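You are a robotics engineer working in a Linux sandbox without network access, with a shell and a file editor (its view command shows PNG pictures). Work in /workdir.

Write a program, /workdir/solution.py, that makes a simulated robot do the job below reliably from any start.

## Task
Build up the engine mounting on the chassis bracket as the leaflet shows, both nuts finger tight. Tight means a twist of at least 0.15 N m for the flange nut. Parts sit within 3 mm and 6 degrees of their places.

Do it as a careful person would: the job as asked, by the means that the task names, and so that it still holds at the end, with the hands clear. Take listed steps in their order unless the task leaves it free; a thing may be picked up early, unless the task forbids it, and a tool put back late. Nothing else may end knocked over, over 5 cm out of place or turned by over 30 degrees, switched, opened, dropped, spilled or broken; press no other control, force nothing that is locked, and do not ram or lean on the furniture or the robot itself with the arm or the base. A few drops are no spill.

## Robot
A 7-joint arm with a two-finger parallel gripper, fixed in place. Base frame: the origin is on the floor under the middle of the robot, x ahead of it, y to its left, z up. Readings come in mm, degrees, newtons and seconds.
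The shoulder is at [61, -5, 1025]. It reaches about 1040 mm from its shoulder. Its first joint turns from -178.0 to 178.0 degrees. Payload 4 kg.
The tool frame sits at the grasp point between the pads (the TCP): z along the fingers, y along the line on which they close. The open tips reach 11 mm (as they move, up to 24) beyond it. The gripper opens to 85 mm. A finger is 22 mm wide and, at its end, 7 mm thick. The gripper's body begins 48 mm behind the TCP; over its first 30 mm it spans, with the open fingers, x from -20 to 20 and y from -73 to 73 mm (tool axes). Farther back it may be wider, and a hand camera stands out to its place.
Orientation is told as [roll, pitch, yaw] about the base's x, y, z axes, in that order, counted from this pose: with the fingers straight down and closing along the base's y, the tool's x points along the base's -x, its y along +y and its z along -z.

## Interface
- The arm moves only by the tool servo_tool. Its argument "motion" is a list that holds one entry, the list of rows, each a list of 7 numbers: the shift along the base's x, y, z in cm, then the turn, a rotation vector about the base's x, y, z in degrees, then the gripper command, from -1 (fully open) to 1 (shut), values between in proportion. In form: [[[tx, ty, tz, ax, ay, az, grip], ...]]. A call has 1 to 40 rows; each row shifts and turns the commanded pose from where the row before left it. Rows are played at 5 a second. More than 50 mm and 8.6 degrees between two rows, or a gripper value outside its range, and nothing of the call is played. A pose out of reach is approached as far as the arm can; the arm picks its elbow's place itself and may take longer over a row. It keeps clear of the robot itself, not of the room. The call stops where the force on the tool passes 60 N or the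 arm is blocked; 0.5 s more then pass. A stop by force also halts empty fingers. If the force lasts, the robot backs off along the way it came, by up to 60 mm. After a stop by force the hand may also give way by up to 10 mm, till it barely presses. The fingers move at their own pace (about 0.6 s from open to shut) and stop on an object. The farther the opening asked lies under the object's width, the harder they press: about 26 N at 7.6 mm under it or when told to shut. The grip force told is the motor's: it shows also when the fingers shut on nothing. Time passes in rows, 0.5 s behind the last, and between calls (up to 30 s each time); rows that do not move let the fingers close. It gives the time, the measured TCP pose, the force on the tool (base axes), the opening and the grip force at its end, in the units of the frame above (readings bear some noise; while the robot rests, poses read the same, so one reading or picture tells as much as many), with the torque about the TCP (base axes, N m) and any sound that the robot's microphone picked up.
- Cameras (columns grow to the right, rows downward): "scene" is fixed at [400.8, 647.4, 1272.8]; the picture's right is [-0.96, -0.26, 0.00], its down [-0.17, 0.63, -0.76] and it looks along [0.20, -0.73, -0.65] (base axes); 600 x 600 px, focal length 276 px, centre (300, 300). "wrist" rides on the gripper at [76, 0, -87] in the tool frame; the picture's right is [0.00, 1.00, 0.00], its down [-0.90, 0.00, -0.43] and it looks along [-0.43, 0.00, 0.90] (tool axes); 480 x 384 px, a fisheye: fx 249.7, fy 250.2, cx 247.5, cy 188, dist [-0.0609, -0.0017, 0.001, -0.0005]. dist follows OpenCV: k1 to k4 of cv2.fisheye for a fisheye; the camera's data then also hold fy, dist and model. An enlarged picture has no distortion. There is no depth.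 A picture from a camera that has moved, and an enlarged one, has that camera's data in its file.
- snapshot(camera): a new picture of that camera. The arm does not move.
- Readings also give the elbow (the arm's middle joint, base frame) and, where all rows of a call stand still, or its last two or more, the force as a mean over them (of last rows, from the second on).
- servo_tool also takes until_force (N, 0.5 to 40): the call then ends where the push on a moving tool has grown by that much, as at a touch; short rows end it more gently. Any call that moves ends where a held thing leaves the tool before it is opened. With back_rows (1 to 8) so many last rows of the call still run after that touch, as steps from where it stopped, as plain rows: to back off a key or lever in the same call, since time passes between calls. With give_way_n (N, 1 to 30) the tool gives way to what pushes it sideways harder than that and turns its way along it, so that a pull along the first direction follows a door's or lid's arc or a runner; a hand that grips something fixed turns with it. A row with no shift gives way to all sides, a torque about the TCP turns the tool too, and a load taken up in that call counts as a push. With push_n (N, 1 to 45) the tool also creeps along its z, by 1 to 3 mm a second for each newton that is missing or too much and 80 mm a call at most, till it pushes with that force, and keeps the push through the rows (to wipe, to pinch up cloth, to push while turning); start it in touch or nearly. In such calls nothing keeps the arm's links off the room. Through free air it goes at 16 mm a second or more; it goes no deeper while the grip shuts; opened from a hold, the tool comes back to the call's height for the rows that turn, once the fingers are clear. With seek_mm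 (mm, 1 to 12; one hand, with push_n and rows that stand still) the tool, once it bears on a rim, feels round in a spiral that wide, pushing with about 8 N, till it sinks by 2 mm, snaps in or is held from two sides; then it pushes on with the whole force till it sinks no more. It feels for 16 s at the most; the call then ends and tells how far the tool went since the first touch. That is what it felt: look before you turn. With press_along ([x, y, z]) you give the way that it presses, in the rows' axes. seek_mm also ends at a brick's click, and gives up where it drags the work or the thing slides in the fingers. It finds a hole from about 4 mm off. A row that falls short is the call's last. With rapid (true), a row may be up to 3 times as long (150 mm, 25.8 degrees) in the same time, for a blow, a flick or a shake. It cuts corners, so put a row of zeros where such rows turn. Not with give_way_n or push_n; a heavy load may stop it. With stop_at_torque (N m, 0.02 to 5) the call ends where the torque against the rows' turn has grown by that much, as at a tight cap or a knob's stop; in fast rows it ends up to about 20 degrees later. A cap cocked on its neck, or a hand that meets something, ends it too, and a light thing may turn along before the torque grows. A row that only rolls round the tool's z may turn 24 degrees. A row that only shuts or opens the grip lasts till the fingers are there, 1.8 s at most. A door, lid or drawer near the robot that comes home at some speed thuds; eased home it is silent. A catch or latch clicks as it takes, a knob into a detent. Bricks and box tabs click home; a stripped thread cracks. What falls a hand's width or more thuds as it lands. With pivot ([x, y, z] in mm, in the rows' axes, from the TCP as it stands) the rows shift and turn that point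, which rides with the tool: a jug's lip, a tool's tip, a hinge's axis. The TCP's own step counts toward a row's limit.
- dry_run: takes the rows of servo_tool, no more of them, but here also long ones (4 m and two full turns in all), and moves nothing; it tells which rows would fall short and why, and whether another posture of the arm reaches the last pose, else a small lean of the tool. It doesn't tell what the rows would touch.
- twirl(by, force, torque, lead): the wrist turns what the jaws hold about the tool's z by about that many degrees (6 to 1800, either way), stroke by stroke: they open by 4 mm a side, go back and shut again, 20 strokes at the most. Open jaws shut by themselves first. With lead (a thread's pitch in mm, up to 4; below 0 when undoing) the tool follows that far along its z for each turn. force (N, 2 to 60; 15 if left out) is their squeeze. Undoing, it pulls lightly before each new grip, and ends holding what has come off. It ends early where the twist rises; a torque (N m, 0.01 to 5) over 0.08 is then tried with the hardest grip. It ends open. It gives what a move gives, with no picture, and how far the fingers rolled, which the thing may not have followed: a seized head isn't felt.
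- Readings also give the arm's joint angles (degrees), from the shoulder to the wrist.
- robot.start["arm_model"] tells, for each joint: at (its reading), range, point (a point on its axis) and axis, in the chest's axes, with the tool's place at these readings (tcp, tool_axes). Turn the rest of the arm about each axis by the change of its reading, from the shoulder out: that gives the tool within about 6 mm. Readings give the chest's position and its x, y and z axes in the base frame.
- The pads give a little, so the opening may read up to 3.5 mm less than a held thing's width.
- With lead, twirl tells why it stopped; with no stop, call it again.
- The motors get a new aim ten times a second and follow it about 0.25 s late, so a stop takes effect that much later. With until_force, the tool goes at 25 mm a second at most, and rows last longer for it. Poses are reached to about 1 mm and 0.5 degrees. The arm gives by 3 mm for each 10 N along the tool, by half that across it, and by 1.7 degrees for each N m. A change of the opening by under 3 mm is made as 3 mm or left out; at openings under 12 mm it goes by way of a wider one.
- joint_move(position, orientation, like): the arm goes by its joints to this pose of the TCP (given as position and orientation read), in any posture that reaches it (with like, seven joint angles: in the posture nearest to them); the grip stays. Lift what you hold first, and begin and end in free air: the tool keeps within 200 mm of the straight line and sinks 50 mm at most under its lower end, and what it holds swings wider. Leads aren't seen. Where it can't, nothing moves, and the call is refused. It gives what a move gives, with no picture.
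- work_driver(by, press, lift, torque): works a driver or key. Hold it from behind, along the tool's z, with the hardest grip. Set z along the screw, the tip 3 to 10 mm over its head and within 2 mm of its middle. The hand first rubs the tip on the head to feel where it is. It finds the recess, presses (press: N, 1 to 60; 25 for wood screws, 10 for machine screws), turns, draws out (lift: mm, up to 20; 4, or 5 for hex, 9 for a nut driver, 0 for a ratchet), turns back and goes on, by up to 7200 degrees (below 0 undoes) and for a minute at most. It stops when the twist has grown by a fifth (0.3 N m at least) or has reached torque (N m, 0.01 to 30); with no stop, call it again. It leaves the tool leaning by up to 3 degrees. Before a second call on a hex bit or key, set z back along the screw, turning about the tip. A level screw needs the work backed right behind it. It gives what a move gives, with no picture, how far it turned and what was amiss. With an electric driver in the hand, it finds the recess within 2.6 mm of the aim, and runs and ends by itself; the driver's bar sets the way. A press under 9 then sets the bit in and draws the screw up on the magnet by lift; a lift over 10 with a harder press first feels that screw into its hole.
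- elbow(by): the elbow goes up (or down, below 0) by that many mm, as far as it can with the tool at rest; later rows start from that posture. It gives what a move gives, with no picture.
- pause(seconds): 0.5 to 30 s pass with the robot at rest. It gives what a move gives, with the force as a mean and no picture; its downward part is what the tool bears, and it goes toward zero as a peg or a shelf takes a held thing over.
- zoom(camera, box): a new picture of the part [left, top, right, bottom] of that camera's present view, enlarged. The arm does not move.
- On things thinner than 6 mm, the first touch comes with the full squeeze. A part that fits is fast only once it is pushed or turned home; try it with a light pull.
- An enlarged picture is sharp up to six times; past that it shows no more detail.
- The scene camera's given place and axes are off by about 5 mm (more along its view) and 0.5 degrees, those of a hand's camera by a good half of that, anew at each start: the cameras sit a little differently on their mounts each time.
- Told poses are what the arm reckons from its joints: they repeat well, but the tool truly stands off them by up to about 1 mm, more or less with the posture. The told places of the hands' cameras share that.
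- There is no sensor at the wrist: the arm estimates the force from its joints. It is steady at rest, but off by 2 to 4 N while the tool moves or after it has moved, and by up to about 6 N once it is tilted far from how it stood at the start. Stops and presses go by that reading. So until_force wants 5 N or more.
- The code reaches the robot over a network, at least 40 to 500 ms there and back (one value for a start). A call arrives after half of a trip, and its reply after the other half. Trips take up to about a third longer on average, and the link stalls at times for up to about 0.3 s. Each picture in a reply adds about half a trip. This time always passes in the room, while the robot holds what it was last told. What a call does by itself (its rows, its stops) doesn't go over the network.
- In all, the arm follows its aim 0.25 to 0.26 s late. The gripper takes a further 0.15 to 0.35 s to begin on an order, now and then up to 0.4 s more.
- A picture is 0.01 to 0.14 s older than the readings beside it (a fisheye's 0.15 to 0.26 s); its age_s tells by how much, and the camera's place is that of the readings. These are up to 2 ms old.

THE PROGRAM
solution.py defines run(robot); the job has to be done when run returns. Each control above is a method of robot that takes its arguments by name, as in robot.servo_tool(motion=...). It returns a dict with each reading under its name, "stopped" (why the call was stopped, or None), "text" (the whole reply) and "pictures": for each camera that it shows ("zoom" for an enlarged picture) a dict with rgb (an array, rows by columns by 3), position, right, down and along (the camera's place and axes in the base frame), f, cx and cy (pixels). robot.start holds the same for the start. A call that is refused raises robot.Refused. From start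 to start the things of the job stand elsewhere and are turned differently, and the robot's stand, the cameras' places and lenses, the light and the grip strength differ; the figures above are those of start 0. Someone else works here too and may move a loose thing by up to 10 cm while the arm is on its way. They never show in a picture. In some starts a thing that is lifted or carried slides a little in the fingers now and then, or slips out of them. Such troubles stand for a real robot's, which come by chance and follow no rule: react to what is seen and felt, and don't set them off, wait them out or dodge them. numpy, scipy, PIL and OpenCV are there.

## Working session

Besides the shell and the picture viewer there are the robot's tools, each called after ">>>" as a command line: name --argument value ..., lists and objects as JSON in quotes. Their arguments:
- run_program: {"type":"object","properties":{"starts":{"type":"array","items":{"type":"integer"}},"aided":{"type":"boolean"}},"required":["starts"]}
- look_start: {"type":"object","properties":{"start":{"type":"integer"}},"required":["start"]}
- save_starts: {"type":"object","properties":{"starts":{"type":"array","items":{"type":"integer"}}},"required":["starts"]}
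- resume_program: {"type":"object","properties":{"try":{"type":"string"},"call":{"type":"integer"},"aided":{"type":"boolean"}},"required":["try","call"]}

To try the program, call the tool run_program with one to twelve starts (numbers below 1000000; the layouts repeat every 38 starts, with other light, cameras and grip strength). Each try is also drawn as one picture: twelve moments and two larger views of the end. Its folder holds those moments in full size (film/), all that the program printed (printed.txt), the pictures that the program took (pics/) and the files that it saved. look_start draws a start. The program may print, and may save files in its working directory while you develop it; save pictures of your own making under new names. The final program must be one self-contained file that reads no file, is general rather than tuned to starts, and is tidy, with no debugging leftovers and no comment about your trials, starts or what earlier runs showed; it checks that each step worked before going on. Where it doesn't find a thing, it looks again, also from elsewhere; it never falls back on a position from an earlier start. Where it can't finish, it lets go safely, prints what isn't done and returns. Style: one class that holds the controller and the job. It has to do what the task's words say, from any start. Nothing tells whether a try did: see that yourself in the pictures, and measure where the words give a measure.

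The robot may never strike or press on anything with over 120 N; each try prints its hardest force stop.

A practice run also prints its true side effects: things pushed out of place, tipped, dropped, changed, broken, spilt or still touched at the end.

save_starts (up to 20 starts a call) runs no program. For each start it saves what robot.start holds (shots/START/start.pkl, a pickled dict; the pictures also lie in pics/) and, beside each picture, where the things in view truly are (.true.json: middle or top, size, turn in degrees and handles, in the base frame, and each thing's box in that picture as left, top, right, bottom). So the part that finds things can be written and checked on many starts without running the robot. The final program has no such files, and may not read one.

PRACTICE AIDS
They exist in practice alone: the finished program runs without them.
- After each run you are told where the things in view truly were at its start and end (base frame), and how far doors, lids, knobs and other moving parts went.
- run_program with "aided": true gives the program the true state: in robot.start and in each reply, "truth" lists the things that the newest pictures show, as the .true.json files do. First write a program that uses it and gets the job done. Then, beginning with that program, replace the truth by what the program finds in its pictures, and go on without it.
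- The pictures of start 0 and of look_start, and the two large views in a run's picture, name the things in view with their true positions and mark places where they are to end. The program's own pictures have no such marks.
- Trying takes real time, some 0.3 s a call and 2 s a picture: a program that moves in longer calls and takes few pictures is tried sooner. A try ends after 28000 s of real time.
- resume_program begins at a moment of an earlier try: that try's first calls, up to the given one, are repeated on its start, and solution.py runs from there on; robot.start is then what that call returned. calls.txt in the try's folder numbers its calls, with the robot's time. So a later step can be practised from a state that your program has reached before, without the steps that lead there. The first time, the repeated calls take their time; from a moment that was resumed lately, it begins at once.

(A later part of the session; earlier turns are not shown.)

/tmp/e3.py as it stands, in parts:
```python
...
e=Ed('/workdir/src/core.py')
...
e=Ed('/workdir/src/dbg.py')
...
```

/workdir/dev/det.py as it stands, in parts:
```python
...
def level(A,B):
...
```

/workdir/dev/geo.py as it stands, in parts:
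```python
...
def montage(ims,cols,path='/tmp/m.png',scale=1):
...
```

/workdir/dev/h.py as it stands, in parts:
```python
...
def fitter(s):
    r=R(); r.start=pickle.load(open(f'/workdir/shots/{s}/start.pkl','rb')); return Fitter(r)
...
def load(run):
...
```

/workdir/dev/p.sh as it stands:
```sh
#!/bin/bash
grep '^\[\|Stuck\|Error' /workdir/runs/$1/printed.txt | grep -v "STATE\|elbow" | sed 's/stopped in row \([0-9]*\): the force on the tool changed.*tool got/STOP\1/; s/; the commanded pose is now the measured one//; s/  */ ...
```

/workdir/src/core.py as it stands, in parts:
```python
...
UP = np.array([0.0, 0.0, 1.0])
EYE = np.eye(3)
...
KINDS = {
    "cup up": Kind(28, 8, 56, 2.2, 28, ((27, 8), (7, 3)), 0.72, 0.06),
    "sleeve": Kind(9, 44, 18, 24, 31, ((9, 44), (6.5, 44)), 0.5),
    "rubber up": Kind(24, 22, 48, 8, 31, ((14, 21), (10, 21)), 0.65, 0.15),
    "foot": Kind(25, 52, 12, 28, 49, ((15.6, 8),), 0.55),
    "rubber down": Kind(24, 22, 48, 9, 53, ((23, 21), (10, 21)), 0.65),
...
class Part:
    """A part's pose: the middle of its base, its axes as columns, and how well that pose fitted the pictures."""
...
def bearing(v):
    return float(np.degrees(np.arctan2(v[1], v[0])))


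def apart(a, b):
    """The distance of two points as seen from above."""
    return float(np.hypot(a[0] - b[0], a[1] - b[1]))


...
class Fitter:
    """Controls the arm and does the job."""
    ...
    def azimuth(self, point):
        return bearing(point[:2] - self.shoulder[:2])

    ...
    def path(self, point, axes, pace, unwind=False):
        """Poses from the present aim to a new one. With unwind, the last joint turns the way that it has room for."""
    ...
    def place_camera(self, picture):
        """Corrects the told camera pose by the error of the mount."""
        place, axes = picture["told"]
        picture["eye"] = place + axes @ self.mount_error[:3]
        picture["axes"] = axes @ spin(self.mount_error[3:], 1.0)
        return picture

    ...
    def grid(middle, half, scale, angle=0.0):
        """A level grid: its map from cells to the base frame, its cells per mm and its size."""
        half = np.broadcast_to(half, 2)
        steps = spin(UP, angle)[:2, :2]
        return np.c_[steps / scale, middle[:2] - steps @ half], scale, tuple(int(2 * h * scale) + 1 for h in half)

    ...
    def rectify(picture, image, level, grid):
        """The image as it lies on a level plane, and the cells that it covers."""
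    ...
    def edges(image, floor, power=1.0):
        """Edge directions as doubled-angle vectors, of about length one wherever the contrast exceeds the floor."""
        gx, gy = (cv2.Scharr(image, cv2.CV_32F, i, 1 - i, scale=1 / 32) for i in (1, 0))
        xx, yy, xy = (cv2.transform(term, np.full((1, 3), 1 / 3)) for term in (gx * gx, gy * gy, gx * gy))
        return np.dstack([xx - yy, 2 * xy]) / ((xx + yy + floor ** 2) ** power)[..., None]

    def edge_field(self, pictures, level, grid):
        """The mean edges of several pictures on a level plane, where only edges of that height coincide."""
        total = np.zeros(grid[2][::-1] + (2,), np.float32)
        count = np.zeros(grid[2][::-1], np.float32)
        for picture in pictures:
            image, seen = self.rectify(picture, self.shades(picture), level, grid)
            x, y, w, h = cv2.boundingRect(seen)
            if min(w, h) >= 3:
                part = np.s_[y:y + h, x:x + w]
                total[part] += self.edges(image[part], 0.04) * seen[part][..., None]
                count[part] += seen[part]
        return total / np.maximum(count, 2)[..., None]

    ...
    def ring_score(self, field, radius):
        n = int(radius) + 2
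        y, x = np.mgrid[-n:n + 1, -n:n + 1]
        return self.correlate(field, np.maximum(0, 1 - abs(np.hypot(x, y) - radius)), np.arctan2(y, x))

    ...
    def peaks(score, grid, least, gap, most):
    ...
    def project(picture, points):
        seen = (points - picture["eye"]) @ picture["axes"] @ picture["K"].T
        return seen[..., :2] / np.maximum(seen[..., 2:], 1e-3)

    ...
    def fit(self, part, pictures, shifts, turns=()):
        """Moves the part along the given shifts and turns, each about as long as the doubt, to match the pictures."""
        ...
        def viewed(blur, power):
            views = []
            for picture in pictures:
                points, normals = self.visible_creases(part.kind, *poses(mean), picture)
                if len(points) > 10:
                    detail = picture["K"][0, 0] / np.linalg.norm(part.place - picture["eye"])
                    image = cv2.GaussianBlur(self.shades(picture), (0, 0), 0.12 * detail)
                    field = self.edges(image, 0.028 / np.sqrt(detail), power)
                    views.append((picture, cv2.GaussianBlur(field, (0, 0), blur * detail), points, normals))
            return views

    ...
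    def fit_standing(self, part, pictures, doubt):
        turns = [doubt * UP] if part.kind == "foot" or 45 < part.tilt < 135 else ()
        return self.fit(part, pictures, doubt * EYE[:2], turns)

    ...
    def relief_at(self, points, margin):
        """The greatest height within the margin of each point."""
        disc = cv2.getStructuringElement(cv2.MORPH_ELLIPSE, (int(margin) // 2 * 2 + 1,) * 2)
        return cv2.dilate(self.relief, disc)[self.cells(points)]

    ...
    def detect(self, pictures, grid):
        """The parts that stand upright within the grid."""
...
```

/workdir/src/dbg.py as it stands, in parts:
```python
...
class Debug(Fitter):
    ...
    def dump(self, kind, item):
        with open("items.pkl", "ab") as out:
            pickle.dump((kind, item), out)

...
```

View /tmp/m.png

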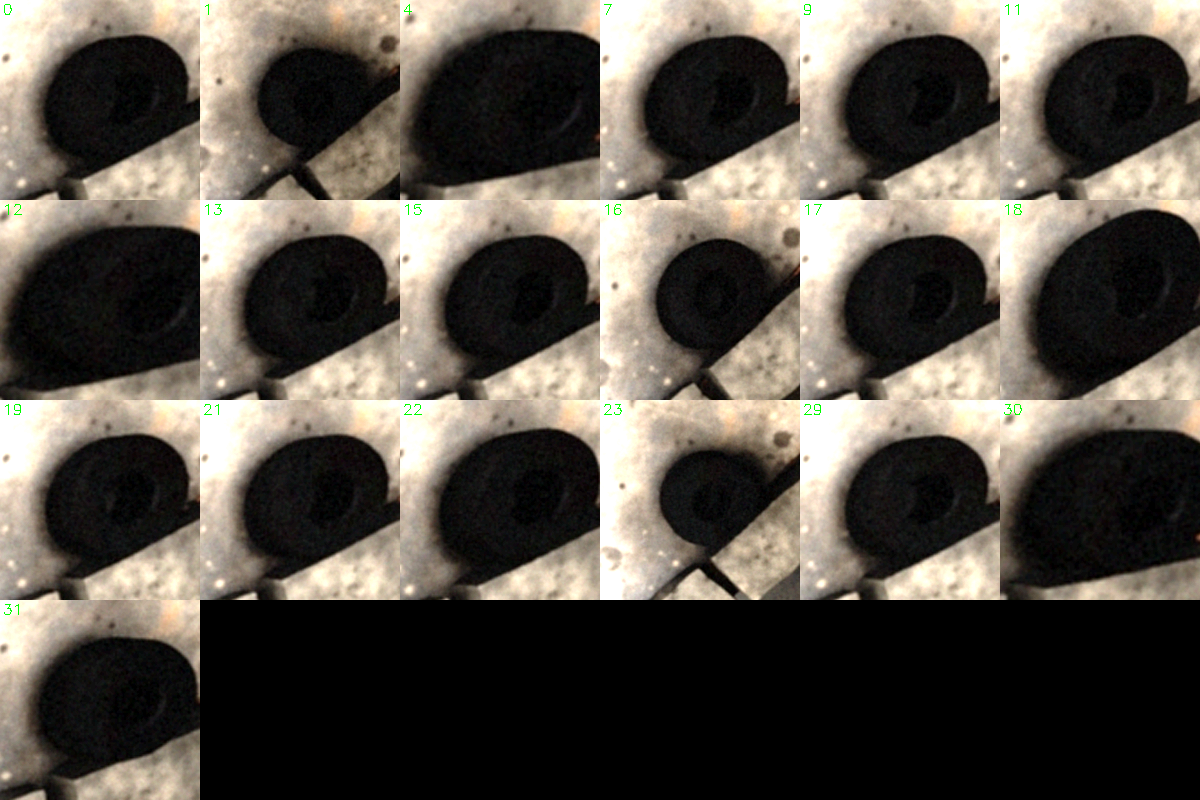

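```bash
cd /workdir/dev && nproc && free -g | head -2 && cat > off.py <<'E'
from h import *
def variant(off,first):
    def shades(picture):
        rgb=picture["rgb"].astype(np.float32)
        if first: return np.log(cv2.GaussianBlur(rgb,(0,0),0.7)+off)
        return cv2.GaussianBlur(np.log(rgb+off),(0,0),0.7)
    return staticmethod(shades)
for run in sys.argv[1:]:
    d=f'/workdir/runs/{run}/'
    S=pickle.load(open(d+'states.pkl','rb')); st=S[min(S)]
    scans=[]
    with open(d+'items.pkl','rb') as fh:
        while len(scans)<5:
            k,v=pickle.load(fh)
            if k=='scan': scans.append(v)
    f=fitter(0); vars(f).update({k:v for k,v in st.items() if k in('level','middle','inward','sideways','mount_error')})
    f.relief=cv2.imdecode(np.frombuffer(st["relief"],np.uint8),0).astype(np.float32)
    f.studs=[Part(**p) for p in st['studs']]
    P=[f.place_camera(p) for s in scans for side in s for p in side]
    rows={}
    for j,(off,first) in enumerate(((15,0),(6,0),(3,0),(3,1))):
        Fitter.shades=variant(off,first)
        for p in f.detect(P,f.grid(f.middle,(540,300),1.0,bearing(f.sideways))):
            u,n=(p.place-f.middle)@f.sideways,(p.place-f.middle)@f.inward
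            key=next((k for k in rows if np.hypot(k[0]-u,k[1]-n)<5),(round(u),round(n)))
            rows.setdefault(key,['-']*4)[j]=f"{p.kind} {p.score:.2f}"
    print('==',run)
    for k,v in rows.items(): print(f"{str(k):14}",*[f"{a:18}" for a in v])
E
time python off.py 032_start88 032_start38 032_start51
```

```text
2
               total        used        free      shared  buff/cache   available
Mem:               3           0           2           0           1           3
== 032_start88
(-215, -27)    cup down 0.97      cup down 0.97      cup down 0.97      cup down 0.97     
(229, -32)     cup down 0.92      cup down 0.92      cup down 0.92      cup down 0.92     
(83, 137)      cup up 0.83        cup up 0.83        cup up 0.83        cup up 0.84       
(-156, -118)   rubber up 0.81     rubber up 0.83     rubber up 0.84     rubber up 0.84    
(-369, 67)     cup up 0.81        cup up 0.81        cup up 0.82        cup up 0.81       
(-159, 142)    rubber up 0.76     rubber up 0.77     rubber up 0.77     rubber up 0.77    
(10, -133)     foot 0.86          foot 0.87          foot 0.87          foot 0.87         
(225, -157)    rubber down 0.81   rubber down 0.82   rubber down 0.83   rubber down 0.83  
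(-277, 64)     nut 0.78           nut 0.79           nut 0.79           nut 0.79          
(249, 102)     nut 0.70           nut 0.71           nut 0.71           nut 0.71          
(142, -51)     sleeve 0.75        sleeve 0.76        sleeve 0.76        sleeve 0.75       
(-13, 99)      sleeve 0.74        sleeve 0.75        sleeve 0.75        sleeve 0.75       
== 032_start38
(-247, -4)     cup down 0.96      cup down 0.96      cup down 0.95      cup down 0.96     
(257, 16)      cup down 0.94      cup down 0.94      cup down 0.94      cup down 0.94     
(-136, -128)   cup up 0.87        cup up 0.87        cup up 0.87        cup up 0.88       
(155, -152)    cup up 0.82        cup up 0.82        cup up 0.82        cup up 0.83       
(-161, 6)      rubber up 0.80     rubber up 0.80     rubber up 0.80     rubber up 0.82    
(174, -36)     rubber up 0.78     rubber up 0.78     rubber up 0.78     rubber up 0.79    
(13, -119)     foot 0.84          foot 0.85          foot 0.85          foot 0.86         
(233, -132)    rubber down 0.84   rubber down 0.85   rubber down 0.86   rubber down 0.85  
(-285, 61)     nut 0.77           nut 0.77           nut 0.77           nut 0.78          
(1, 100)       nut 0.77           nut 0.77           nut 0.77           nut 0.77          
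(-354, 88)     sleeve 0.78        sleeve 0.79        sleeve 0.79        sleeve 0.79       
(-103, 151)    sleeve 0.75        sleeve 0.76        sleeve 0.76        sleeve 0.76       
== 032_start51
(-187, 11)     cup down 0.97      cup down 0.97      cup down 0.97      cup down 0.97     
(-293, 30)     cup up 0.88        cup up 0.88        cup up 0.89        cup up 0.89       
(220, -11)     cup down 0.93      cup down 0.93      cup down 0.93      cup down 0.93     
(-21, 137)     cup up 0.85        cup up 0.86        cup up 0.86        cup up 0.86       
(-215, 137)    rubber up 0.81     rubber up 0.82     rubber up 0.83     rubber up 0.83    
(142, -118)    rubber up 0.81     rubber up 0.82     rubber up 0.83     rubber up 0.83    
(2, -125)      foot 0.85          foot 0.86          foot 0.86          foot 0.87         
(243, -165)    rubber down 0.79   rubber down 0.81   rubber down 0.82   rubber down 0.82  
(-210, -140)   rubber down 0.77   rubber down 0.80   rubber down 0.81   rubber down 0.81  
(146, 144)     nut 0.75           nut 0.76           nut 0.76           nut 0.75          
(-101, 158)    nut 0.68           nut 0.68           nut 0.68           nut 0.68          
(-144, 82)     sleeve 0.61        sleeve 0.62        sleeve 0.62        sleeve 0.62       
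(-115, -171)   sleeve 0.58        sleeve 0.59        sleeve 0.60        sleeve 0.58       
real	1m22.104s
user	1m24.611s
sys	0m4.527s
```

```bash
cd /workdir/dev && ./p.sh 032_start38 260 | grep -v "jaws\|route" | sed -n '/\[5[6-9][0-9]\]/,/\[7[4-9][0-9]\]/p' | head -50; cat > /tmp/a.py <<'E'
import sys; sys.path.insert(0,'/workdir/dev')
from h import *
sys.argv=sys.argv[:1]
from off import variant
L=load('032_start88'); st=L['state']
f=fitter(0); vars(f).update({k:v for k,v in st.items() if k in('level','middle','inward','sideways','relief','mount_error')})
spot=np.array([677.6,-84,f.level])
grid=f.grid(spot,(60,60),1.0)
for off,first in ((15,0),(6,0),(3,0),(3,1),(1.5,1)):
  Fitter.shades=variant(off,first)
  for i in (0,1,16,23,29):
    pics=[f.place_camera(p) for p in sum(L['scans'][i],[])]
    fld=f.edge_field(pics,f.level+21,grid)
    a,b=f.ring_score(fld,23),f.ring_score(fld,10)
    pk=f.peaks((a+b)/2,grid,0,20,1)[0]
    g=Part('rubber down',np.r_[pk[1],f.level],EYE)
    show=[p for p in pics if (abs(f.project(p,g.place+10*UP)-240)<235).all()]
    r=f.fit_standing(g,show,1.0); r2=f.fit_standing(Part('rubber down',spot,EYE),show,2.0); r3=f.fit_standing(Part('rubber up',spot,EYE),show,2.0)
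    print(off,first,i,f"{a.max():.2f} {b.max():.2f} {pk[0]:.2f}",pk[1],f"{r.score:.2f} {r2.score:.2f} up {r3.score:.2f}",r2.place)
E
python /tmp/a.py
```

```text
[566] fit46 rubber down 0.58 shift [-0.28 0.38 -0. ]  w 45.5
[567] placing 0.0 lean 0.3
[575] fit47 rubber down 0.68 shift [-0.09 0.33 0.33] turn [-0.88 -0.15 -0. ] w 45.5
[575] fit48 rubber down 0.69 shift [-0.09 0.34 0.33] turn [-0.92 -0.13 -0. ] w 45.5
[575] fit49 rubber down 0.68 shift [-0.09 0.34 0.33] turn [-0.9 -0.13 -0. ] w 45.5
[582] fit50 rubber down 0.67 shift [0.23 0.18 0.36] turn [-0.31 0.16 -0. ] w 45.5
[582] fit51 rubber down 0.67 shift [0.24 0.19 0.36] turn [-0.33 0.16 -0. ] w 45.5
[582] fit52 rubber down 0.67 shift [0.26 0.19 0.33] turn [-0.33 0.17 0. ] w 45.5
[586] gap -1.29 [-1.2, 0.1, 0.2] STOP17
[593] fit53 rubber down 0.76 shift [0.38 0.73 0.87]  w 70.7
[593] sits rubber down 0 53 True
[593] fit54 stud 0.7 shift [ 0.09 -0.19 0. ]  w 70.7
[607] detect cup_down(-247,-4)0.97 rubber_down(-259,-115)0.76 nut(-285,61)0.71
[607] plan rubber down [653.74 -55.88 720.18] tilt 0.0 reach 594 twist -25 (33, 48, 16)
[616] fit55 rubber down 0.27 shift [-0.14 -0.31 -0.09]  w 64.7
[623] detect cup_down(-248,-5)0.96 rubber_down(-260,-115)0.77 nut(-285,61)0.72
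[623] plan rubber down [653.63 -56.36 720.18] tilt 0.0 reach 594 twist 135 (-15, 48, 16)
[634] fit56 rubber down 0.53 shift [-0.33 1.33 0.09]  w 64.7
[644] fit57 rubber down 0.21 shift [ 2.34 -1.54 -0.63]  w 45.5
[646] placing 0.0 lean 15.0
[652] DROPPED rubber down [ -62.45 -134.06 60.62]
[658] detect cup_down(-247,-4)0.97 cup_down(257,15)0.92 rubber_down(-83,-153)0.85 nut(1,100)0.81
[658] changes0 [493. 39. 736.]
[676] exam0 rubber down [493.32 39.07 736.26] -> [499.44 40.05 731.97] tilt 0.68 score 0.63 cpu 14.02
[694] detect rubber_down(-83,-153)0.89 nut(1,99)0.72
[694] plan rubber down [499.31 40.04 720.97] tilt 0.68 reach 440 twist 63 (0, 48, 16)
[702] fit58 rubber down 0.59 shift [ 0.22 1.13 -0.01]  w 64.5
[713] fit59 rubber down 0.34 shift [ 0.77 -0.35 0. ]  w 45.2
[715] placing 0.0 lean 0.19
[722] fit60 rubber down 0.67 shift [-0.7 0.23 0.97] turn [ 0.32 0.6 -0. ] w 45.2
[722] fit61 rubber down 0.67 shift [-0.72 0.23 0.99] turn [0.29 0.58 0. ] w 45.2
[722] fit62 rubber down 0.67 shift [-0.73 0.24 1. ] turn [ 0.29 0.58 -0. ] w 45.2
[728] fit63 rubber down 0.68 shift [-0.07 0.24 0.18] turn [ 0.09 0.01 -0. ] w 45.2
[728] fit64 rubber down 0.68 shift [-0.07 0.24 0.17] turn [ 0.08 0. -0. ] w 45.2
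[728] fit65 rubber down 0.68 shift [-0.07 0.24 0.18] turn [0.07 0. 0. ] w 45.2
[734] fit66 rubber down 0.67 shift [-0.1 0.01 -0.13] turn [-0. 0.11 0. ] w 45.2
[734] fit67 rubber down 0.67 shift [-0.14 0.02 -0.09] turn [ 0.02 0.08 -0. ] w 45.2
[734] fit68 rubber down 0.67 shift [-0.13 0.01 -0.11] turn [ 0. 0.08 -0. ] w 45.2
[744] gap -0.53 [-1.7, -2.2, 1.1] STOP17
15 0 0 0.49 0.35 0.36 [677.6 -83. ] 0.45 0.45 up 0.28 [677.61 -84.24 719.53]
15 0 1 0.52 0.35 0.30 [677.6 -83. ] 0.38 0.37 up 0.26 [677.87 -83.51 719.53]
15 0 16 0.54 0.38 0.41 [677.6 -83. ] 0.46 0.46 up 0.30 [678.08 -84.15 719.53]
15 0 23 0.47 0.34 0.37 [677.6 -83. ] 0.42 0.42 up 0.27 [677.79 -83.81 719.53]
15 0 29 0.51 0.37 0.40 [677.6 -83. ] 0.47 0.47 up 0.26 [677.61 -84.2  719.53]
6 0 0 0.54 0.40 0.44 [677.6 -83. ] 0.49 0.50 up 0.31 [677.62 -84.31 719.53]
6 0 1 0.55 0.46 0.41 [677.6 -83. ] 0.42 0.41 up 0.29 [677.61 -83.55 719.53]
6 0 16 0.58 0.56 0.53 [677.6 -83. ] 0.52 0.51 up 0.34 [678.04 -84.18 719.53]
6 0 23 0.52 0.50 0.49 [677.6 -83. ] 0.48 0.48 up 0.31 [677.81 -83.75 719.53]
6 0 29 0.55 0.47 0.48 [677.6 -83. ] 0.51 0.51 up 0.29 [677.59 -84.21 719.53]
3 0 0 0.57 0.44 0.46 [677.6 -83. ] 0.51 0.51 up 0.32 [677.63 -84.35 719.53]
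3 0 1 0.56 0.52 0.45 [677.6 -83. ] 0.42 0.42 up 0.30 [677.59 -83.64 719.53]
3 0 16 0.60 0.62 0.57 [677.6 -83. ] 0.53 0.52 up 0.36 [678.04 -84.19 719.53]
3 0 23 0.53 0.55 0.53 [677.6 -83. ] 0.49 0.49 up 0.32 [677.79 -83.75 719.53]
3 0 29 0.57 0.51 0.51 [677.6 -83. ] 0.52 0.53 up 0.30 [677.57 -84.24 719.53]
3 1 0 0.56 0.45 0.47 [677.6 -83. ] 0.51 0.51 up 0.32 [677.58 -84.33 719.53]
3 1 1 0.57 0.52 0.46 [677.6 -83. ] 0.43 0.42 up 0.31 [677.86 -83.51 719.53]
3 1 16 0.60 0.62 0.58 [677.6 -83. ] 0.53 0.53 up 0.36 [677.99 -84.26 719.53]
3 1 23 0.54 0.55 0.53 [677.6 -83. ] 0.50 0.49 up 0.32 [677.86 -83.75 719.53]
3 1 29 0.57 0.51 0.51 [677.6 -83. ] 0.53 0.53 up 0.31 [677.53 -84.24 719.53]
1.5 1 0 0.57 0.46 0.48 [677.6 -83. ] 0.52 0.52 up 0.32 [677.57 -84.37 719.53]
1.5 1 1 0.57 0.54 0.48 [677.6 -83. ] 0.44 0.43 up 0.31 [677.77 -83.31 719.53]
1.5 1 16 0.62 0.64 0.59 [677.6 -83. ] 0.54 0.53 up 0.36 [677.96 -84.26 719.53]
1.5 1 23 0.55 0.57 0.55 [677.6 -83. ] 0.50 0.50 up 0.32 [677.84 -83.75 719.53]
1.5 1 29 0.58 0.52 0.52 [677.6 -83. ] 0.53 0.53 up 0.31 [677.53 -84.24 719.53]
```

```bash
cd /workdir/dev && cat fits.py; cat > dark.py <<'E'
from h import *
import glob
out=[]
for d in sorted(glob.glob('/workdir/runs/032_*')):
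    with open(d+'/items.pkl','rb') as fh:
        i=0
        while fh.peek(1):
            k,v=pickle.load(fh)
            if k=='fit':
                if 'rubber' in v[0]['kind']:
                    p=v[2][0]; c=Fitter.project(p,v[1]['place']+15*UP); r=int(15*p['K'][0,0]/np.linalg.norm(v[1]['place']-p['eye']))
                    x,y=np.round(c).astype(int); patch=p['rgb'][max(y-r,0):y+r,max(x-r,0):x+r].astype(np.float32)
                    if patch.size:
                        noise=1.48*np.median(abs(patch-cv2.GaussianBlur(patch,(0,0),2)))
                        if len(v[4])==0 and (v[1]['score']<0.6 or np.median(patch)<15) : 
                            out.append((d[-11:],i,v)); print(d[-11:],i,v[0]['kind'],round(v[1]['score'],2),np.median(patch),round(noise,2),r/15)
                i+=1
pickle.dump(out,open('/tmp/dark.pkl','wb'))
E
python dark.py
```

```text
from h import *
import re
run=sys.argv[1]; s=int(re.search(r'start(\d+)',run).group(1))
f=fitter(0); L=load(run)
idx=[int(a) for a in sys.argv[2:]] or range(len(L['fits']))
size=480 if len(idx)<=12 else 300 if len(idx)<=30 else 190
ims=[]
for i in idx:
    a,b,pics,_,_=L['fits'][i]; p=pics[0]
    im=cv2.resize(p['rgb'],(size,size*p['rgb'].shape[0]//p['rgb'].shape[1]),interpolation=cv2.INTER_AREA); k=size/p['rgb'].shape[1]
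    pts,_=f.visible_creases(b['kind'],b['place'],b['axes'],p)
    for q in (f.project(p,b['place']+pts@b['axes'].T)+.5)*k-.5: cv2.circle(im,tuple(np.round(q*8).astype(int)),6 if size>200 else 3,(255,0,255),-1,cv2.LINE_AA,3)
    cv2.putText(im,f"{i} {b['kind']} {b['score']:.2f}",(2,14),0,0.5,(0,255,0),1); ims.append(im)
montage(ims,{480:4,300:6,190:10}[size])
032_start38 27 rubber up 0.46 14.0 2.3 6.2
032_start38 33 rubber up 0.41 8.0 2.25 6.266666666666667
032_start38 46 rubber down 0.58 21.0 2.22 6.2
032_start38 55 rubber down 0.27 3.0 1.97 6.2
032_start38 56 rubber down 0.53 7.0 2.08 6.466666666666667
032_start38 57 rubber down 0.21 3.0 1.94 6.4
032_start38 58 rubber down 0.59 21.0 2.24 6.4
032_start38 59 rubber down 0.34 6.0 2.06 6.266666666666667
032_start47 33 rubber up 0.61 9.0 0.86 6.0
032_start47 40 rubber up 0.7 12.0 0.87 6.0
032_start47 53 rubber down 0.59 16.0 0.76 6.066666666666666
032_start47 60 rubber down 0.57 4.0 0.7 6.0
032_start51 33 rubber up 0.61 3.0 0.85 5.666666666666667
032_start51 45 rubber down 0.58 3.0 0.68 5.733333333333333
032_start51 52 rubber down 0.63 4.0 0.67 6.0
032_start51 53 rubber down 0.32 2.0 0.62 5.733333333333333
032_start52 25 rubber up 0.69 14.0 1.86 5.8
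032_start52 31 rubber up 0.05 200.0 1.65 6.066666666666666
032_start52 44 rubber down 0.65 13.0 1.63 5.8
032_start52 49 rubber down 0.62 11.0 1.62 5.8
032_start53 26 rubber up 0.66 10.0 1.97 5.866666666666666
032_start54 32 rubber up 0.73 11.0 1.24 6.0
032_start54 42 rubber down 0.6 14.0 1.01 6.066666666666666
032_start55 36 rubber up 0.25 119.0 2.57 6.4
032_start55 43 rubber up 0.52 8.0 1.95 6.133333333333334
032_start55 54 rubber down 0.6 43.0 2.0 6.2
032_start55 64 rubber down 0.5 8.0 1.74 6.133333333333334
032_start56 28 rubber up 0.67 10.0 1.18 5.933333333333334
032_start56 34 rubber up 0.57 9.0 1.19 5.933333333333334
032_start56 50 rubber down 0.77 9.0 1.01 6.2
032_start56 51 rubber down 0.43 6.0 0.98 6.133333333333334
032_start57 33 rubber up 0.59 19.0 1.9 6.066666666666666
032_start57 45 rubber down 0.54 20.0 1.71 6.2
032_start88 32 rubber up 0.8 8.0 0.99 5.933333333333334
032_start88 33 rubber up 0.6 5.0 0.93 5.666666666666667
032_start88 46 rubber down 0.45 5.0 0.87 5.666666666666667
```

```bash
cd /workdir/dev && cat > dark2.py <<'E'
from h import *
D=pickle.load(open('/tmp/dark.pkl','rb'))
f=fitter(0)
def variant(off,big,lim):
    def shades(picture):
        L=np.log(picture["rgb"].astype(np.float32)+off)
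        fine=cv2.GaussianBlur(L,(0,0),0.7)
        if not big: return fine
        coarse=cv2.GaussianBlur(L,(0,0),big)
        w=np.clip((np.log(lim+off)-coarse.mean(2,keepdims=True)),0,1)
        return fine+w*(coarse-fine)
    return staticmethod(shades)
V=[(15,0,0),(5,0,0),(5,2,30),(5,3,30),(5,3,45),(10,3,50)]
tot=np.zeros(len(V))
for run,i,(a,b,pics,sh,tu) in D:
    s=''
    for j,v in enumerate(V):
        Fitter.shades=variant(*v)
        r=f.fit(Part(**a),pics,sh,tu); tot[j]+=r.score
        s+=f" | {r.score:.2f} {(r.place-a['place'])[0]:5.1f} {(r.place-a['place'])[1]:5.1f}"
    print(run[-2:],f"{i:3}",a['kind'][7:9],s)
print(tot/len(D))
E
python dark2.py
```

```text
Traceback (most recent call last):
  File "/workdir/dev/dark2.py", line 19, in <module>
    r=f.fit(Part(**a),pics,sh,tu); tot[j]+=r.score
  File "/workdir/src/core.py", line 603, in fit
    views = viewed(blur, power)
  File "/workdir/src/core.py", line 598, in viewed
    field = self.edges(image, 0.028 / np.sqrt(detail), power)
  File "/workdir/src/core.py", line 385, in edges
    gx, gy = (cv2.Scharr(image, cv2.CV_32F, i, 1 - i, scale=1 / 32) for i in (1, 0))
    ^^^^^^
  File "/workdir/src/core.py", line 385, in <genexpr>
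    gx, gy = (cv2.Scharr(image, cv2.CV_32F, i, 1 - i, scale=1 / 32) for i in (1, 0))
              ~~~~~~~~~~^^^^^^^^^^^^^^^^^^^^^^^^^^^^^^^^^^^^^^^^^^^
cv2.error: OpenCV(4.12.0) /io/opencv/modules/imgproc/src/filter.simd.hpp:3096: error: (-213:The function/feature is not implemented) Unsupported combination of buffer format (=22), and destination format (=21) in function 'getLinearColumnFilter'
```

```bash
cd /workdir/dev && sed -i 's/np.log(lim+off)/float(np.log(lim+off))/' dark2.py && python dark2.py
```

```text
38  27 up  | 0.46   0.2  -0.5 | 0.46   0.2  -0.5 | 0.55   0.2  -0.5 | 0.57   0.2  -0.4 | 0.60   0.2  -0.4 | 0.59   0.2  -0.5
38  33 up  | 0.41   0.3  -0.3 | 0.41   0.3  -0.3 | 0.53   0.3  -0.4 | 0.56   0.3  -0.2 | 0.60   0.3  -0.4 | 0.58   0.3  -0.4
38  46 do  | 0.58  -0.3  -0.4 | 0.58  -0.3  -0.4 | 0.67  -0.3  -0.4 | 0.66  -0.3  -0.4 | 0.65  -0.3  -0.3 | 0.64  -0.2  -0.3
38  55 do  | 0.27   0.0   0.3 | 0.28  -0.0   0.4 | 0.39   0.8   0.7 | 0.49   0.8   0.6 | 0.52   0.1   0.3 | 0.48   0.1   0.3
38  56 do  | 0.53   1.2   0.6 | 0.53   1.3   0.6 | 0.67   1.2   0.6 | 0.69   1.1   0.5 | 0.71   1.0   0.6 | 0.69   1.0   0.6
38  57 do  | 0.21  -2.7   0.9 | 0.22  -2.7   0.9 | 0.27  -2.3   0.4 | 0.34  -0.5   0.0 | 0.35  -0.5  -0.0 | 0.30  -0.5   0.0
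38  58 do  | 0.59   1.1  -0.2 | 0.60   1.1  -0.2 | 0.65   1.1  -0.3 | 0.67   1.1  -0.3 | 0.71   1.1  -0.3 | 0.71   1.1  -0.3
38  59 do  | 0.34  -0.1   0.8 | 0.34  -0.1   0.8 | 0.51  -0.2   0.4 | 0.55  -0.2   0.5 | 0.58  -0.2   0.5 | 0.54  -0.2   0.5
47  33 up  | 0.61  -0.1  -0.0 | 0.64  -0.1  -0.0 | 0.73  -0.0  -0.1 | 0.73  -0.1  -0.2 | 0.74  -0.1  -0.1 | 0.70  -0.1  -0.1
47  40 up  | 0.70  -0.1  -0.1 | 0.72  -0.1  -0.1 | 0.73  -0.1  -0.1 | 0.70  -0.1  -0.0 | 0.68  -0.1  -0.0 | 0.66  -0.1  -0.1
47  53 do  | 0.59   0.3  -0.8 | 0.61   0.3  -0.8 | 0.67   0.3  -0.7 | 0.66   0.3  -0.7 | 0.67   0.3  -0.7 | 0.65   0.3  -0.8
47  60 do  | 0.57  -0.4   0.3 | 0.60  -0.4   0.3 | 0.69  -0.3   0.3 | 0.68  -0.3   0.3 | 0.68  -0.2   0.3 | 0.63  -0.3   0.4
51  33 up  | 0.61  -0.1  -0.3 | 0.63  -0.1  -0.3 | 0.68  -0.1  -0.4 | 0.66  -0.1  -0.4 | 0.66  -0.1  -0.4 | 0.62  -0.1  -0.4
51  45 do  | 0.58  -0.1  -0.4 | 0.60  -0.1  -0.4 | 0.67  -0.1  -0.4 | 0.67  -0.1  -0.4 | 0.67  -0.1  -0.4 | 0.62  -0.1  -0.4
51  52 do  | 0.63   0.1  -0.1 | 0.66   0.1  -0.1 | 0.77   0.1  -0.1 | 0.78   0.2  -0.2 | 0.78   0.1  -0.2 | 0.73   0.1  -0.2
51  53 do  | 0.32  -0.1  -0.1 | 0.34  -0.1  -0.1 | 0.43  -0.0  -0.2 | 0.45  -0.0  -0.2 | 0.45  -0.0  -0.2 | 0.39  -0.0  -0.2
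52  25 up  | 0.69  -1.1  -0.4 | 0.69  -1.1  -0.4 | 0.73  -1.1  -0.4 | 0.72  -1.1  -0.3 | 0.71  -1.1  -0.3 | 0.70  -1.1  -0.3
52  31 up  | 0.05   1.8   5.5 | 0.05   2.2   5.0 | 0.05   2.2   5.0 | 0.05   2.2   5.0 | 0.05   2.2   5.0 | 0.05   1.8   5.5
52  44 do  | 0.65   0.2   0.2 | 0.66   0.2   0.2 | 0.72   0.2   0.2 | 0.73   0.2   0.2 | 0.72   0.1   0.2 | 0.71   0.1   0.2
52  49 do  | 0.62  -0.1  -0.1 | 0.63  -0.1  -0.1 | 0.69  -0.1  -0.2 | 0.70  -0.1  -0.1 | 0.70  -0.1  -0.1 | 0.69  -0.1  -0.1
53  26 up  | 0.66  -0.0  -1.1 | 0.67  -0.0  -1.1 | 0.75  -0.0  -1.1 | 0.75  -0.0  -1.1 | 0.76  -0.1  -1.1 | 0.74  -0.1  -1.1
54  32 up  | 0.73  -0.2   0.1 | 0.74  -0.2   0.1 | 0.76  -0.2   0.1 | 0.76  -0.2   0.1 | 0.76  -0.2   0.1 | 0.74  -0.2   0.1
54  42 do  | 0.60  -0.1  -0.4 | 0.63  -0.1  -0.4 | 0.68  -0.1  -0.4 | 0.67  -0.1  -0.4 | 0.68  -0.0  -0.4 | 0.64  -0.0  -0.4
55  36 up  | 0.16   1.2  -1.7 | 0.16   1.1  -1.6 | 0.16   1.2  -1.7 | 0.16   1.2  -1.7 | 0.16   1.2  -1.7 | 0.16   1.2  -1.7
55  43 up  | 0.52   0.8  -0.2 | 0.53   0.8  -0.3 | 0.65   0.5  -0.1 | 0.67   0.5  -0.0 | 0.69   0.4   0.0 | 0.66   0.4   0.0
55  54 do  | 0.60  -0.0  -0.0 | 0.60  -0.0  -0.0 | 0.65  -0.0  -0.0 | 0.67  -0.1  -0.0 | 0.67  -0.1  -0.1 | 0.65  -0.1  -0.0
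55  64 do  | 0.50   0.0   0.6 | 0.52   0.0   0.6 | 0.60   0.1   0.5 | 0.60   0.2   0.5 | 0.61   0.0   0.8 | 0.59   0.0   0.9
56  28 up  | 0.67  -0.0  -0.4 | 0.69  -0.0  -0.4 | 0.73   0.0  -0.4 | 0.72   0.0  -0.4 | 0.71   0.0  -0.4 | 0.68   0.0  -0.4
56  34 up  | 0.57  -0.2  -0.0 | 0.58  -0.2  -0.0 | 0.67  -0.1  -0.1 | 0.67  -0.1  -0.1 | 0.66  -0.1  -0.1 | 0.64  -0.1  -0.1
56  50 do  | 0.77  -0.5  -0.4 | 0.78  -0.5  -0.4 | 0.84  -0.5  -0.3 | 0.85  -0.5  -0.3 | 0.85  -0.5  -0.3 | 0.83  -0.5  -0.3
56  51 do  | 0.43   0.2   0.4 | 0.43   0.1   0.4 | 0.52   0.0   0.3 | 0.51   0.1   0.4 | 0.52   0.0   0.3 | 0.47   0.1   0.5
57  33 up  | 0.59   0.1  -0.1 | 0.60   0.1  -0.1 | 0.67   0.1  -0.1 | 0.68   0.1  -0.1 | 0.70   0.1  -0.2 | 0.69   0.1  -0.2
57  45 do  | 0.54  -0.3   0.2 | 0.54  -0.2   0.2 | 0.60  -0.3   0.2 | 0.60  -0.3   0.2 | 0.63  -0.4   0.3 | 0.61  -0.3   0.3
88  32 up  | 0.80  -0.3   0.2 | 0.82  -0.3   0.2 | 0.85  -0.3   0.2 | 0.84  -0.3   0.2 | 0.83  -0.3   0.2 | 0.80  -0.3   0.2
88  33 up  | 0.60  -0.0  -0.1 | 0.63  -0.0  -0.1 | 0.69  -0.0  -0.2 | 0.65   0.0  -0.2 | 0.65   0.0  -0.2 | 0.60   0.0  -0.2
88  46 do  | 0.45  -0.2   0.2 | 0.46   0.0   0.2 | 0.57  -0.1   0.3 | 0.59  -0.1   0.3 | 0.59  -0.1   0.3 | 0.55  -0.2   0.3
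[0.53 0.55 0.62 0.62 0.63 0.6 ]
```

```bash
cd /workdir && cp src/core.py dev/core_032.py && cat dev/ed.py && python - <<'E'
import sys; sys.path.insert(0,'/workdir/dev')
p='/workdir/src/core.py'; s=open(p).read()
def rep(a,b):
    global s
    assert s.count(a)==1,(s.count(a),a); s=s.replace(a,b)
rep('''    def shades(picture):
        return cv2.GaussianBlur(np.log(picture["rgb"].astype(np.float32) + 15), (0, 0), 0.7)
''','''    def shades(picture, black=15.0, blur=0.0):
        """The picture's log brightness. Contrast fades out under the black level."""
        return cv2.GaussianBlur(np.log(picture["rgb"].astype(np.float32) + black), (0, 0), np.hypot(0.7, blur))

    def clean_shades(self, picture, detail):
        """Shades that reach into the shadows and are smoothed more there. The detail is in pixels per mm."""
        fine, coarse = (self.shades(picture, 4.0, share * detail) for share in (0.12, 0.5))
        return fine + np.clip(3.7 - coarse, 0, 1) * (coarse - fine)
''')
rep('''image, seen = self.rectify(picture, self.shades(picture), level, grid)
            x, y''','''image, seen = self.rectify(picture, self.shades(picture, 4.0), level, grid)
            x, y''')
rep('''                    image = cv2.GaussianBlur(self.shades(picture), (0, 0), 0.12 * detail)
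                    field = self.edges(image, 0.028 / np.sqrt(detail), power)
''','''                    field = self.edges(self.clean_shades(picture, detail), 0.028 / np.sqrt(detail), power)
''')
open(p,'w').write(s)
E
cd dev && cat > weak.py <<'E'
from h import *
import glob,re
class W(Fitter):
    def cands(self, pictures, grid):
        fields = {height: self.edge_field(pictures, self.level + height, grid) for height in (3, 8, 14, 21, 44)}
        found = []
        for name, kind in KINDS.items():
            if name=='foot': continue
            score = np.mean([self.ring_score(fields[height], radius) for radius, height in kind.rings], axis=0)
            for ring,spot in self.peaks(score, grid, 0.3, 20, 7):
                guess=Part(name,np.r_[spot,self.level],EYE)
                showing = [p for p in pictures if (abs(self.project(p, guess.place + 10 * UP) - 240) < 235).all()]
                showing.sort(key=lambda p: apart(p["eye"], guess.place))
                rel=self.relief_at(guess.place, kind.radius)
                if abs(rel - kind.height) < 14 and showing:
                    r=self.fit_standing(guess, showing[:4], 1.0)
                    p=showing[0]; c=self.project(p,r.centre); k=120/(2*45*p['K'][0,0]/np.linalg.norm(r.place-p['eye']))
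                    im=cv2.warpAffine(p['rgb'],np.array([[k,0,60-k*c[0]],[0,k,60-k*c[1]]]),(120,120))
                    found.append((vars(r),ring,rel,im))
        return found
out=[]
for run in sys.argv[2:]:
    d=f'/workdir/runs/{run}/'
    S=pickle.load(open(d+'states.pkl','rb')); st=S[min(S)]
    scans=[]
    with open(d+'items.pkl','rb') as fh:
        while len(scans)<5:
            k,v=pickle.load(fh)
            if k=='scan': scans.append(v)
    f=fitter(0); f.__class__=W; vars(f).update({k:v for k,v in st.items() if k in('level','middle','inward','sideways','mount_error')})
    f.relief=cv2.imdecode(np.frombuffer(st["relief"],np.uint8),0).astype(np.float32)
    f.studs=[Part(**p) for p in st['studs']]
    for j,s in enumerate(scans):
        P=[f.place_camera(p) for side in s for p in side]
        u,n=((-20, -50), (-190, -50), (-190, 150), (90, 150), (150, -50))[j]
        spot=f.middle+u*f.sideways+n*f.inward
        out.append((run,j,f.middle,f.sideways,f.inward,f.cands(P,f.grid(spot,(300,170),1.0,f.azimuth(spot)+90))))
    P=[p for s in scans for side in s for p in side]
    out.append((run,9,f.middle,f.sideways,f.inward,f.cands(P,f.grid(f.middle,(540,300),1.0,bearing(f.sideways)))))
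pickle.dump(out,open(sys.argv[1],'wb'))
E
export OMP_NUM_THREADS=1; (python weak.py /tmp/w1.pkl 032_start{38,47,51,52,53} & python weak.py /tmp/w2.pkl 032_start{54,55,56,57,88}; wait)
```

```text
class Ed:
    def __init__(self,p): self.p=p; self.s=open(p).read()
    def rep(self,a,b):
        assert self.s.count(a)==1,(self.s.count(a),a)
        self.s=self.s.replace(a,b)
    def between(self,a,b,new):
        assert self.s.count(a)==1,(self.s.count(a),a)
        i=self.s.index(a); j=self.s.index(b,i+1) if b else len(self.s)
        self.s=self.s[:i]+new+self.s[j:]
    def save(self): open(self.p,'w').write(self.s)
```

```bash
cd /workdir/dev && cat > weak2.py <<'E'
from h import *
import collections
D=pickle.load(open('/tmp/w1.pkl','rb'))+pickle.load(open('/tmp/w2.pkl','rb'))
def merge(found,low):
    found=[x for x in found if x[0].score>KINDS[x[0].kind].least-low]
    parts=[]
    for x in sorted(found,key=lambda x:-x[0].score*(1+FAV.get(x[0].kind,0))-KINDS[x[0].kind].radius/50-(x[0].score>KINDS[x[0].kind].least)):
        if all(apart(x[0].place,o[0].place)>KINDS[o[0].kind].radius for o in parts): parts.append(x)
    return parts
FAV={'cup up':0.07,'rubber up':0.2}
ims=[]
truth={}
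for run,j,m,s,n,found in D:
    if j==9:
        truth[run]=[x[0] for x in merge([(Part(**a),b,c,d) for a,b,c,d in found if b>0.42],0)]
        print(run,sorted((p.kind,round(p.score,2)) for p in truth[run]))
for run,j,m,s,n,found in D:
    for p,ring,rel,im in merge([(Part(**a),b,c,d) for a,b,c,d in found],0.3):
        t=[o for o in truth[run] if apart(o.place,p.place)<5 and o.kind==p.kind]
        if not t and (p.score>KINDS[p.kind].least-0.3) and ('rubber' in p.kind or 'cup' in p.kind or p.score>0.42):
            im=(255*(im/255)**0.6).astype(np.uint8)
            cv2.putText(im,f"{run[-2:]}.{j} {p.kind}",(1,10),0,0.36,(0,255,0),1); cv2.putText(im,f"{p.score:.2f} r{ring:.2f} h{rel:.0f}",(1,116),0,0.4,(0,255,255),1)
            ims.append((p.kind,-p.score,im))
ims.sort(key=lambda e:e[:2]); print(collections.Counter(e[0] for e in ims))
montage([e[2] for e in ims][:160],16)
E
python weak2.py
```

```text
032_start38 [('cup down', 0.95), ('cup down', 0.96), ('cup up', 0.83), ('cup up', 0.87), ('nut', 0.77), ('nut', 0.77), ('rubber down', 0.85), ('rubber up', 0.79), ('rubber up', 0.81), ('sleeve', 0.76), ('sleeve', 0.79)]
032_start47 [('cup down', 0.96), ('cup down', 0.97), ('cup up', 0.86), ('cup up', 0.9), ('nut', 0.66), ('nut', 0.73), ('rubber down', 0.89), ('rubber down', 0.92), ('rubber up', 0.83), ('rubber up', 0.85), ('sleeve', 0.71), ('sleeve', 0.78)]
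032_start51 [('cup down', 0.93), ('cup down', 0.97), ('cup up', 0.86), ('cup up', 0.88), ('nut', 0.68), ('nut', 0.75), ('rubber down', 0.81), ('rubber down', 0.82), ('rubber up', 0.82), ('rubber up', 0.82), ('sleeve', 0.6), ('sleeve', 0.61)]
032_start52 [('cup down', 0.93), ('cup down', 0.95), ('cup up', 0.81), ('cup up', 0.85), ('nut', 0.75), ('nut', 0.82), ('rubber down', 0.83), ('rubber down', 0.86), ('rubber up', 0.78), ('rubber up', 0.82), ('sleeve', 0.64), ('sleeve', 0.67)]
032_start53 [('cup down', 0.93), ('cup up', 0.84), ('cup up', 0.84), ('nut', 0.61), ('nut', 0.77), ('rubber down', 0.88), ('rubber down', 0.9), ('rubber up', 0.82), ('rubber up', 0.84), ('sleeve', 0.68), ('sleeve', 0.74)]
032_start54 [('cup down', 0.94), ('cup down', 0.94), ('cup up', 0.83), ('cup up', 0.88), ('nut', 0.71), ('nut', 0.72), ('rubber down', 0.84), ('rubber down', 0.88), ('rubber up', 0.84), ('rubber up', 0.87), ('sleeve', 0.65), ('sleeve', 0.72)]
032_start55 [('cup down', 0.92), ('cup down', 0.94), ('cup up', 0.81), ('cup up', 0.85), ('nut', 0.64), ('nut', 0.75), ('rubber down', 0.81), ('rubber down', 0.89), ('rubber up', 0.75), ('rubber up', 0.81), ('sleeve', 0.62), ('sleeve', 0.63)]
032_start56 [('cup down', 0.95), ('cup down', 0.97), ('cup up', 0.86), ('cup up', 0.86), ('nut', 0.74), ('nut', 0.8), ('rubber down', 0.87), ('rubber down', 0.88), ('rubber up', 0.85), ('rubber up', 0.87), ('sleeve', 0.7), ('sleeve', 0.74)]
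032_start57 [('cup down', 0.96), ('cup down', 0.96), ('cup up', 0.89), ('cup up', 0.92), ('nut', 0.73), ('nut', 0.82), ('rubber down', 0.86), ('rubber down', 0.87), ('rubber up', 0.82), ('rubber up', 0.84), ('sleeve', 0.68), ('sleeve', 0.71)]
032_start88 [('cup down', 0.92), ('cup down', 0.97), ('cup up', 0.81), ('cup up', 0.83), ('nut', 0.71), ('nut', 0.79), ('rubber down', 0.83), ('rubber up', 0.77), ('rubber up', 0.84), ('sleeve', 0.75), ('sleeve', 0.76)]
Counter({'rubber up': 43, 'nut': 17, 'sleeve': 16, 'rubber down': 7, 'cup up': 6, 'cup down': 3})
```

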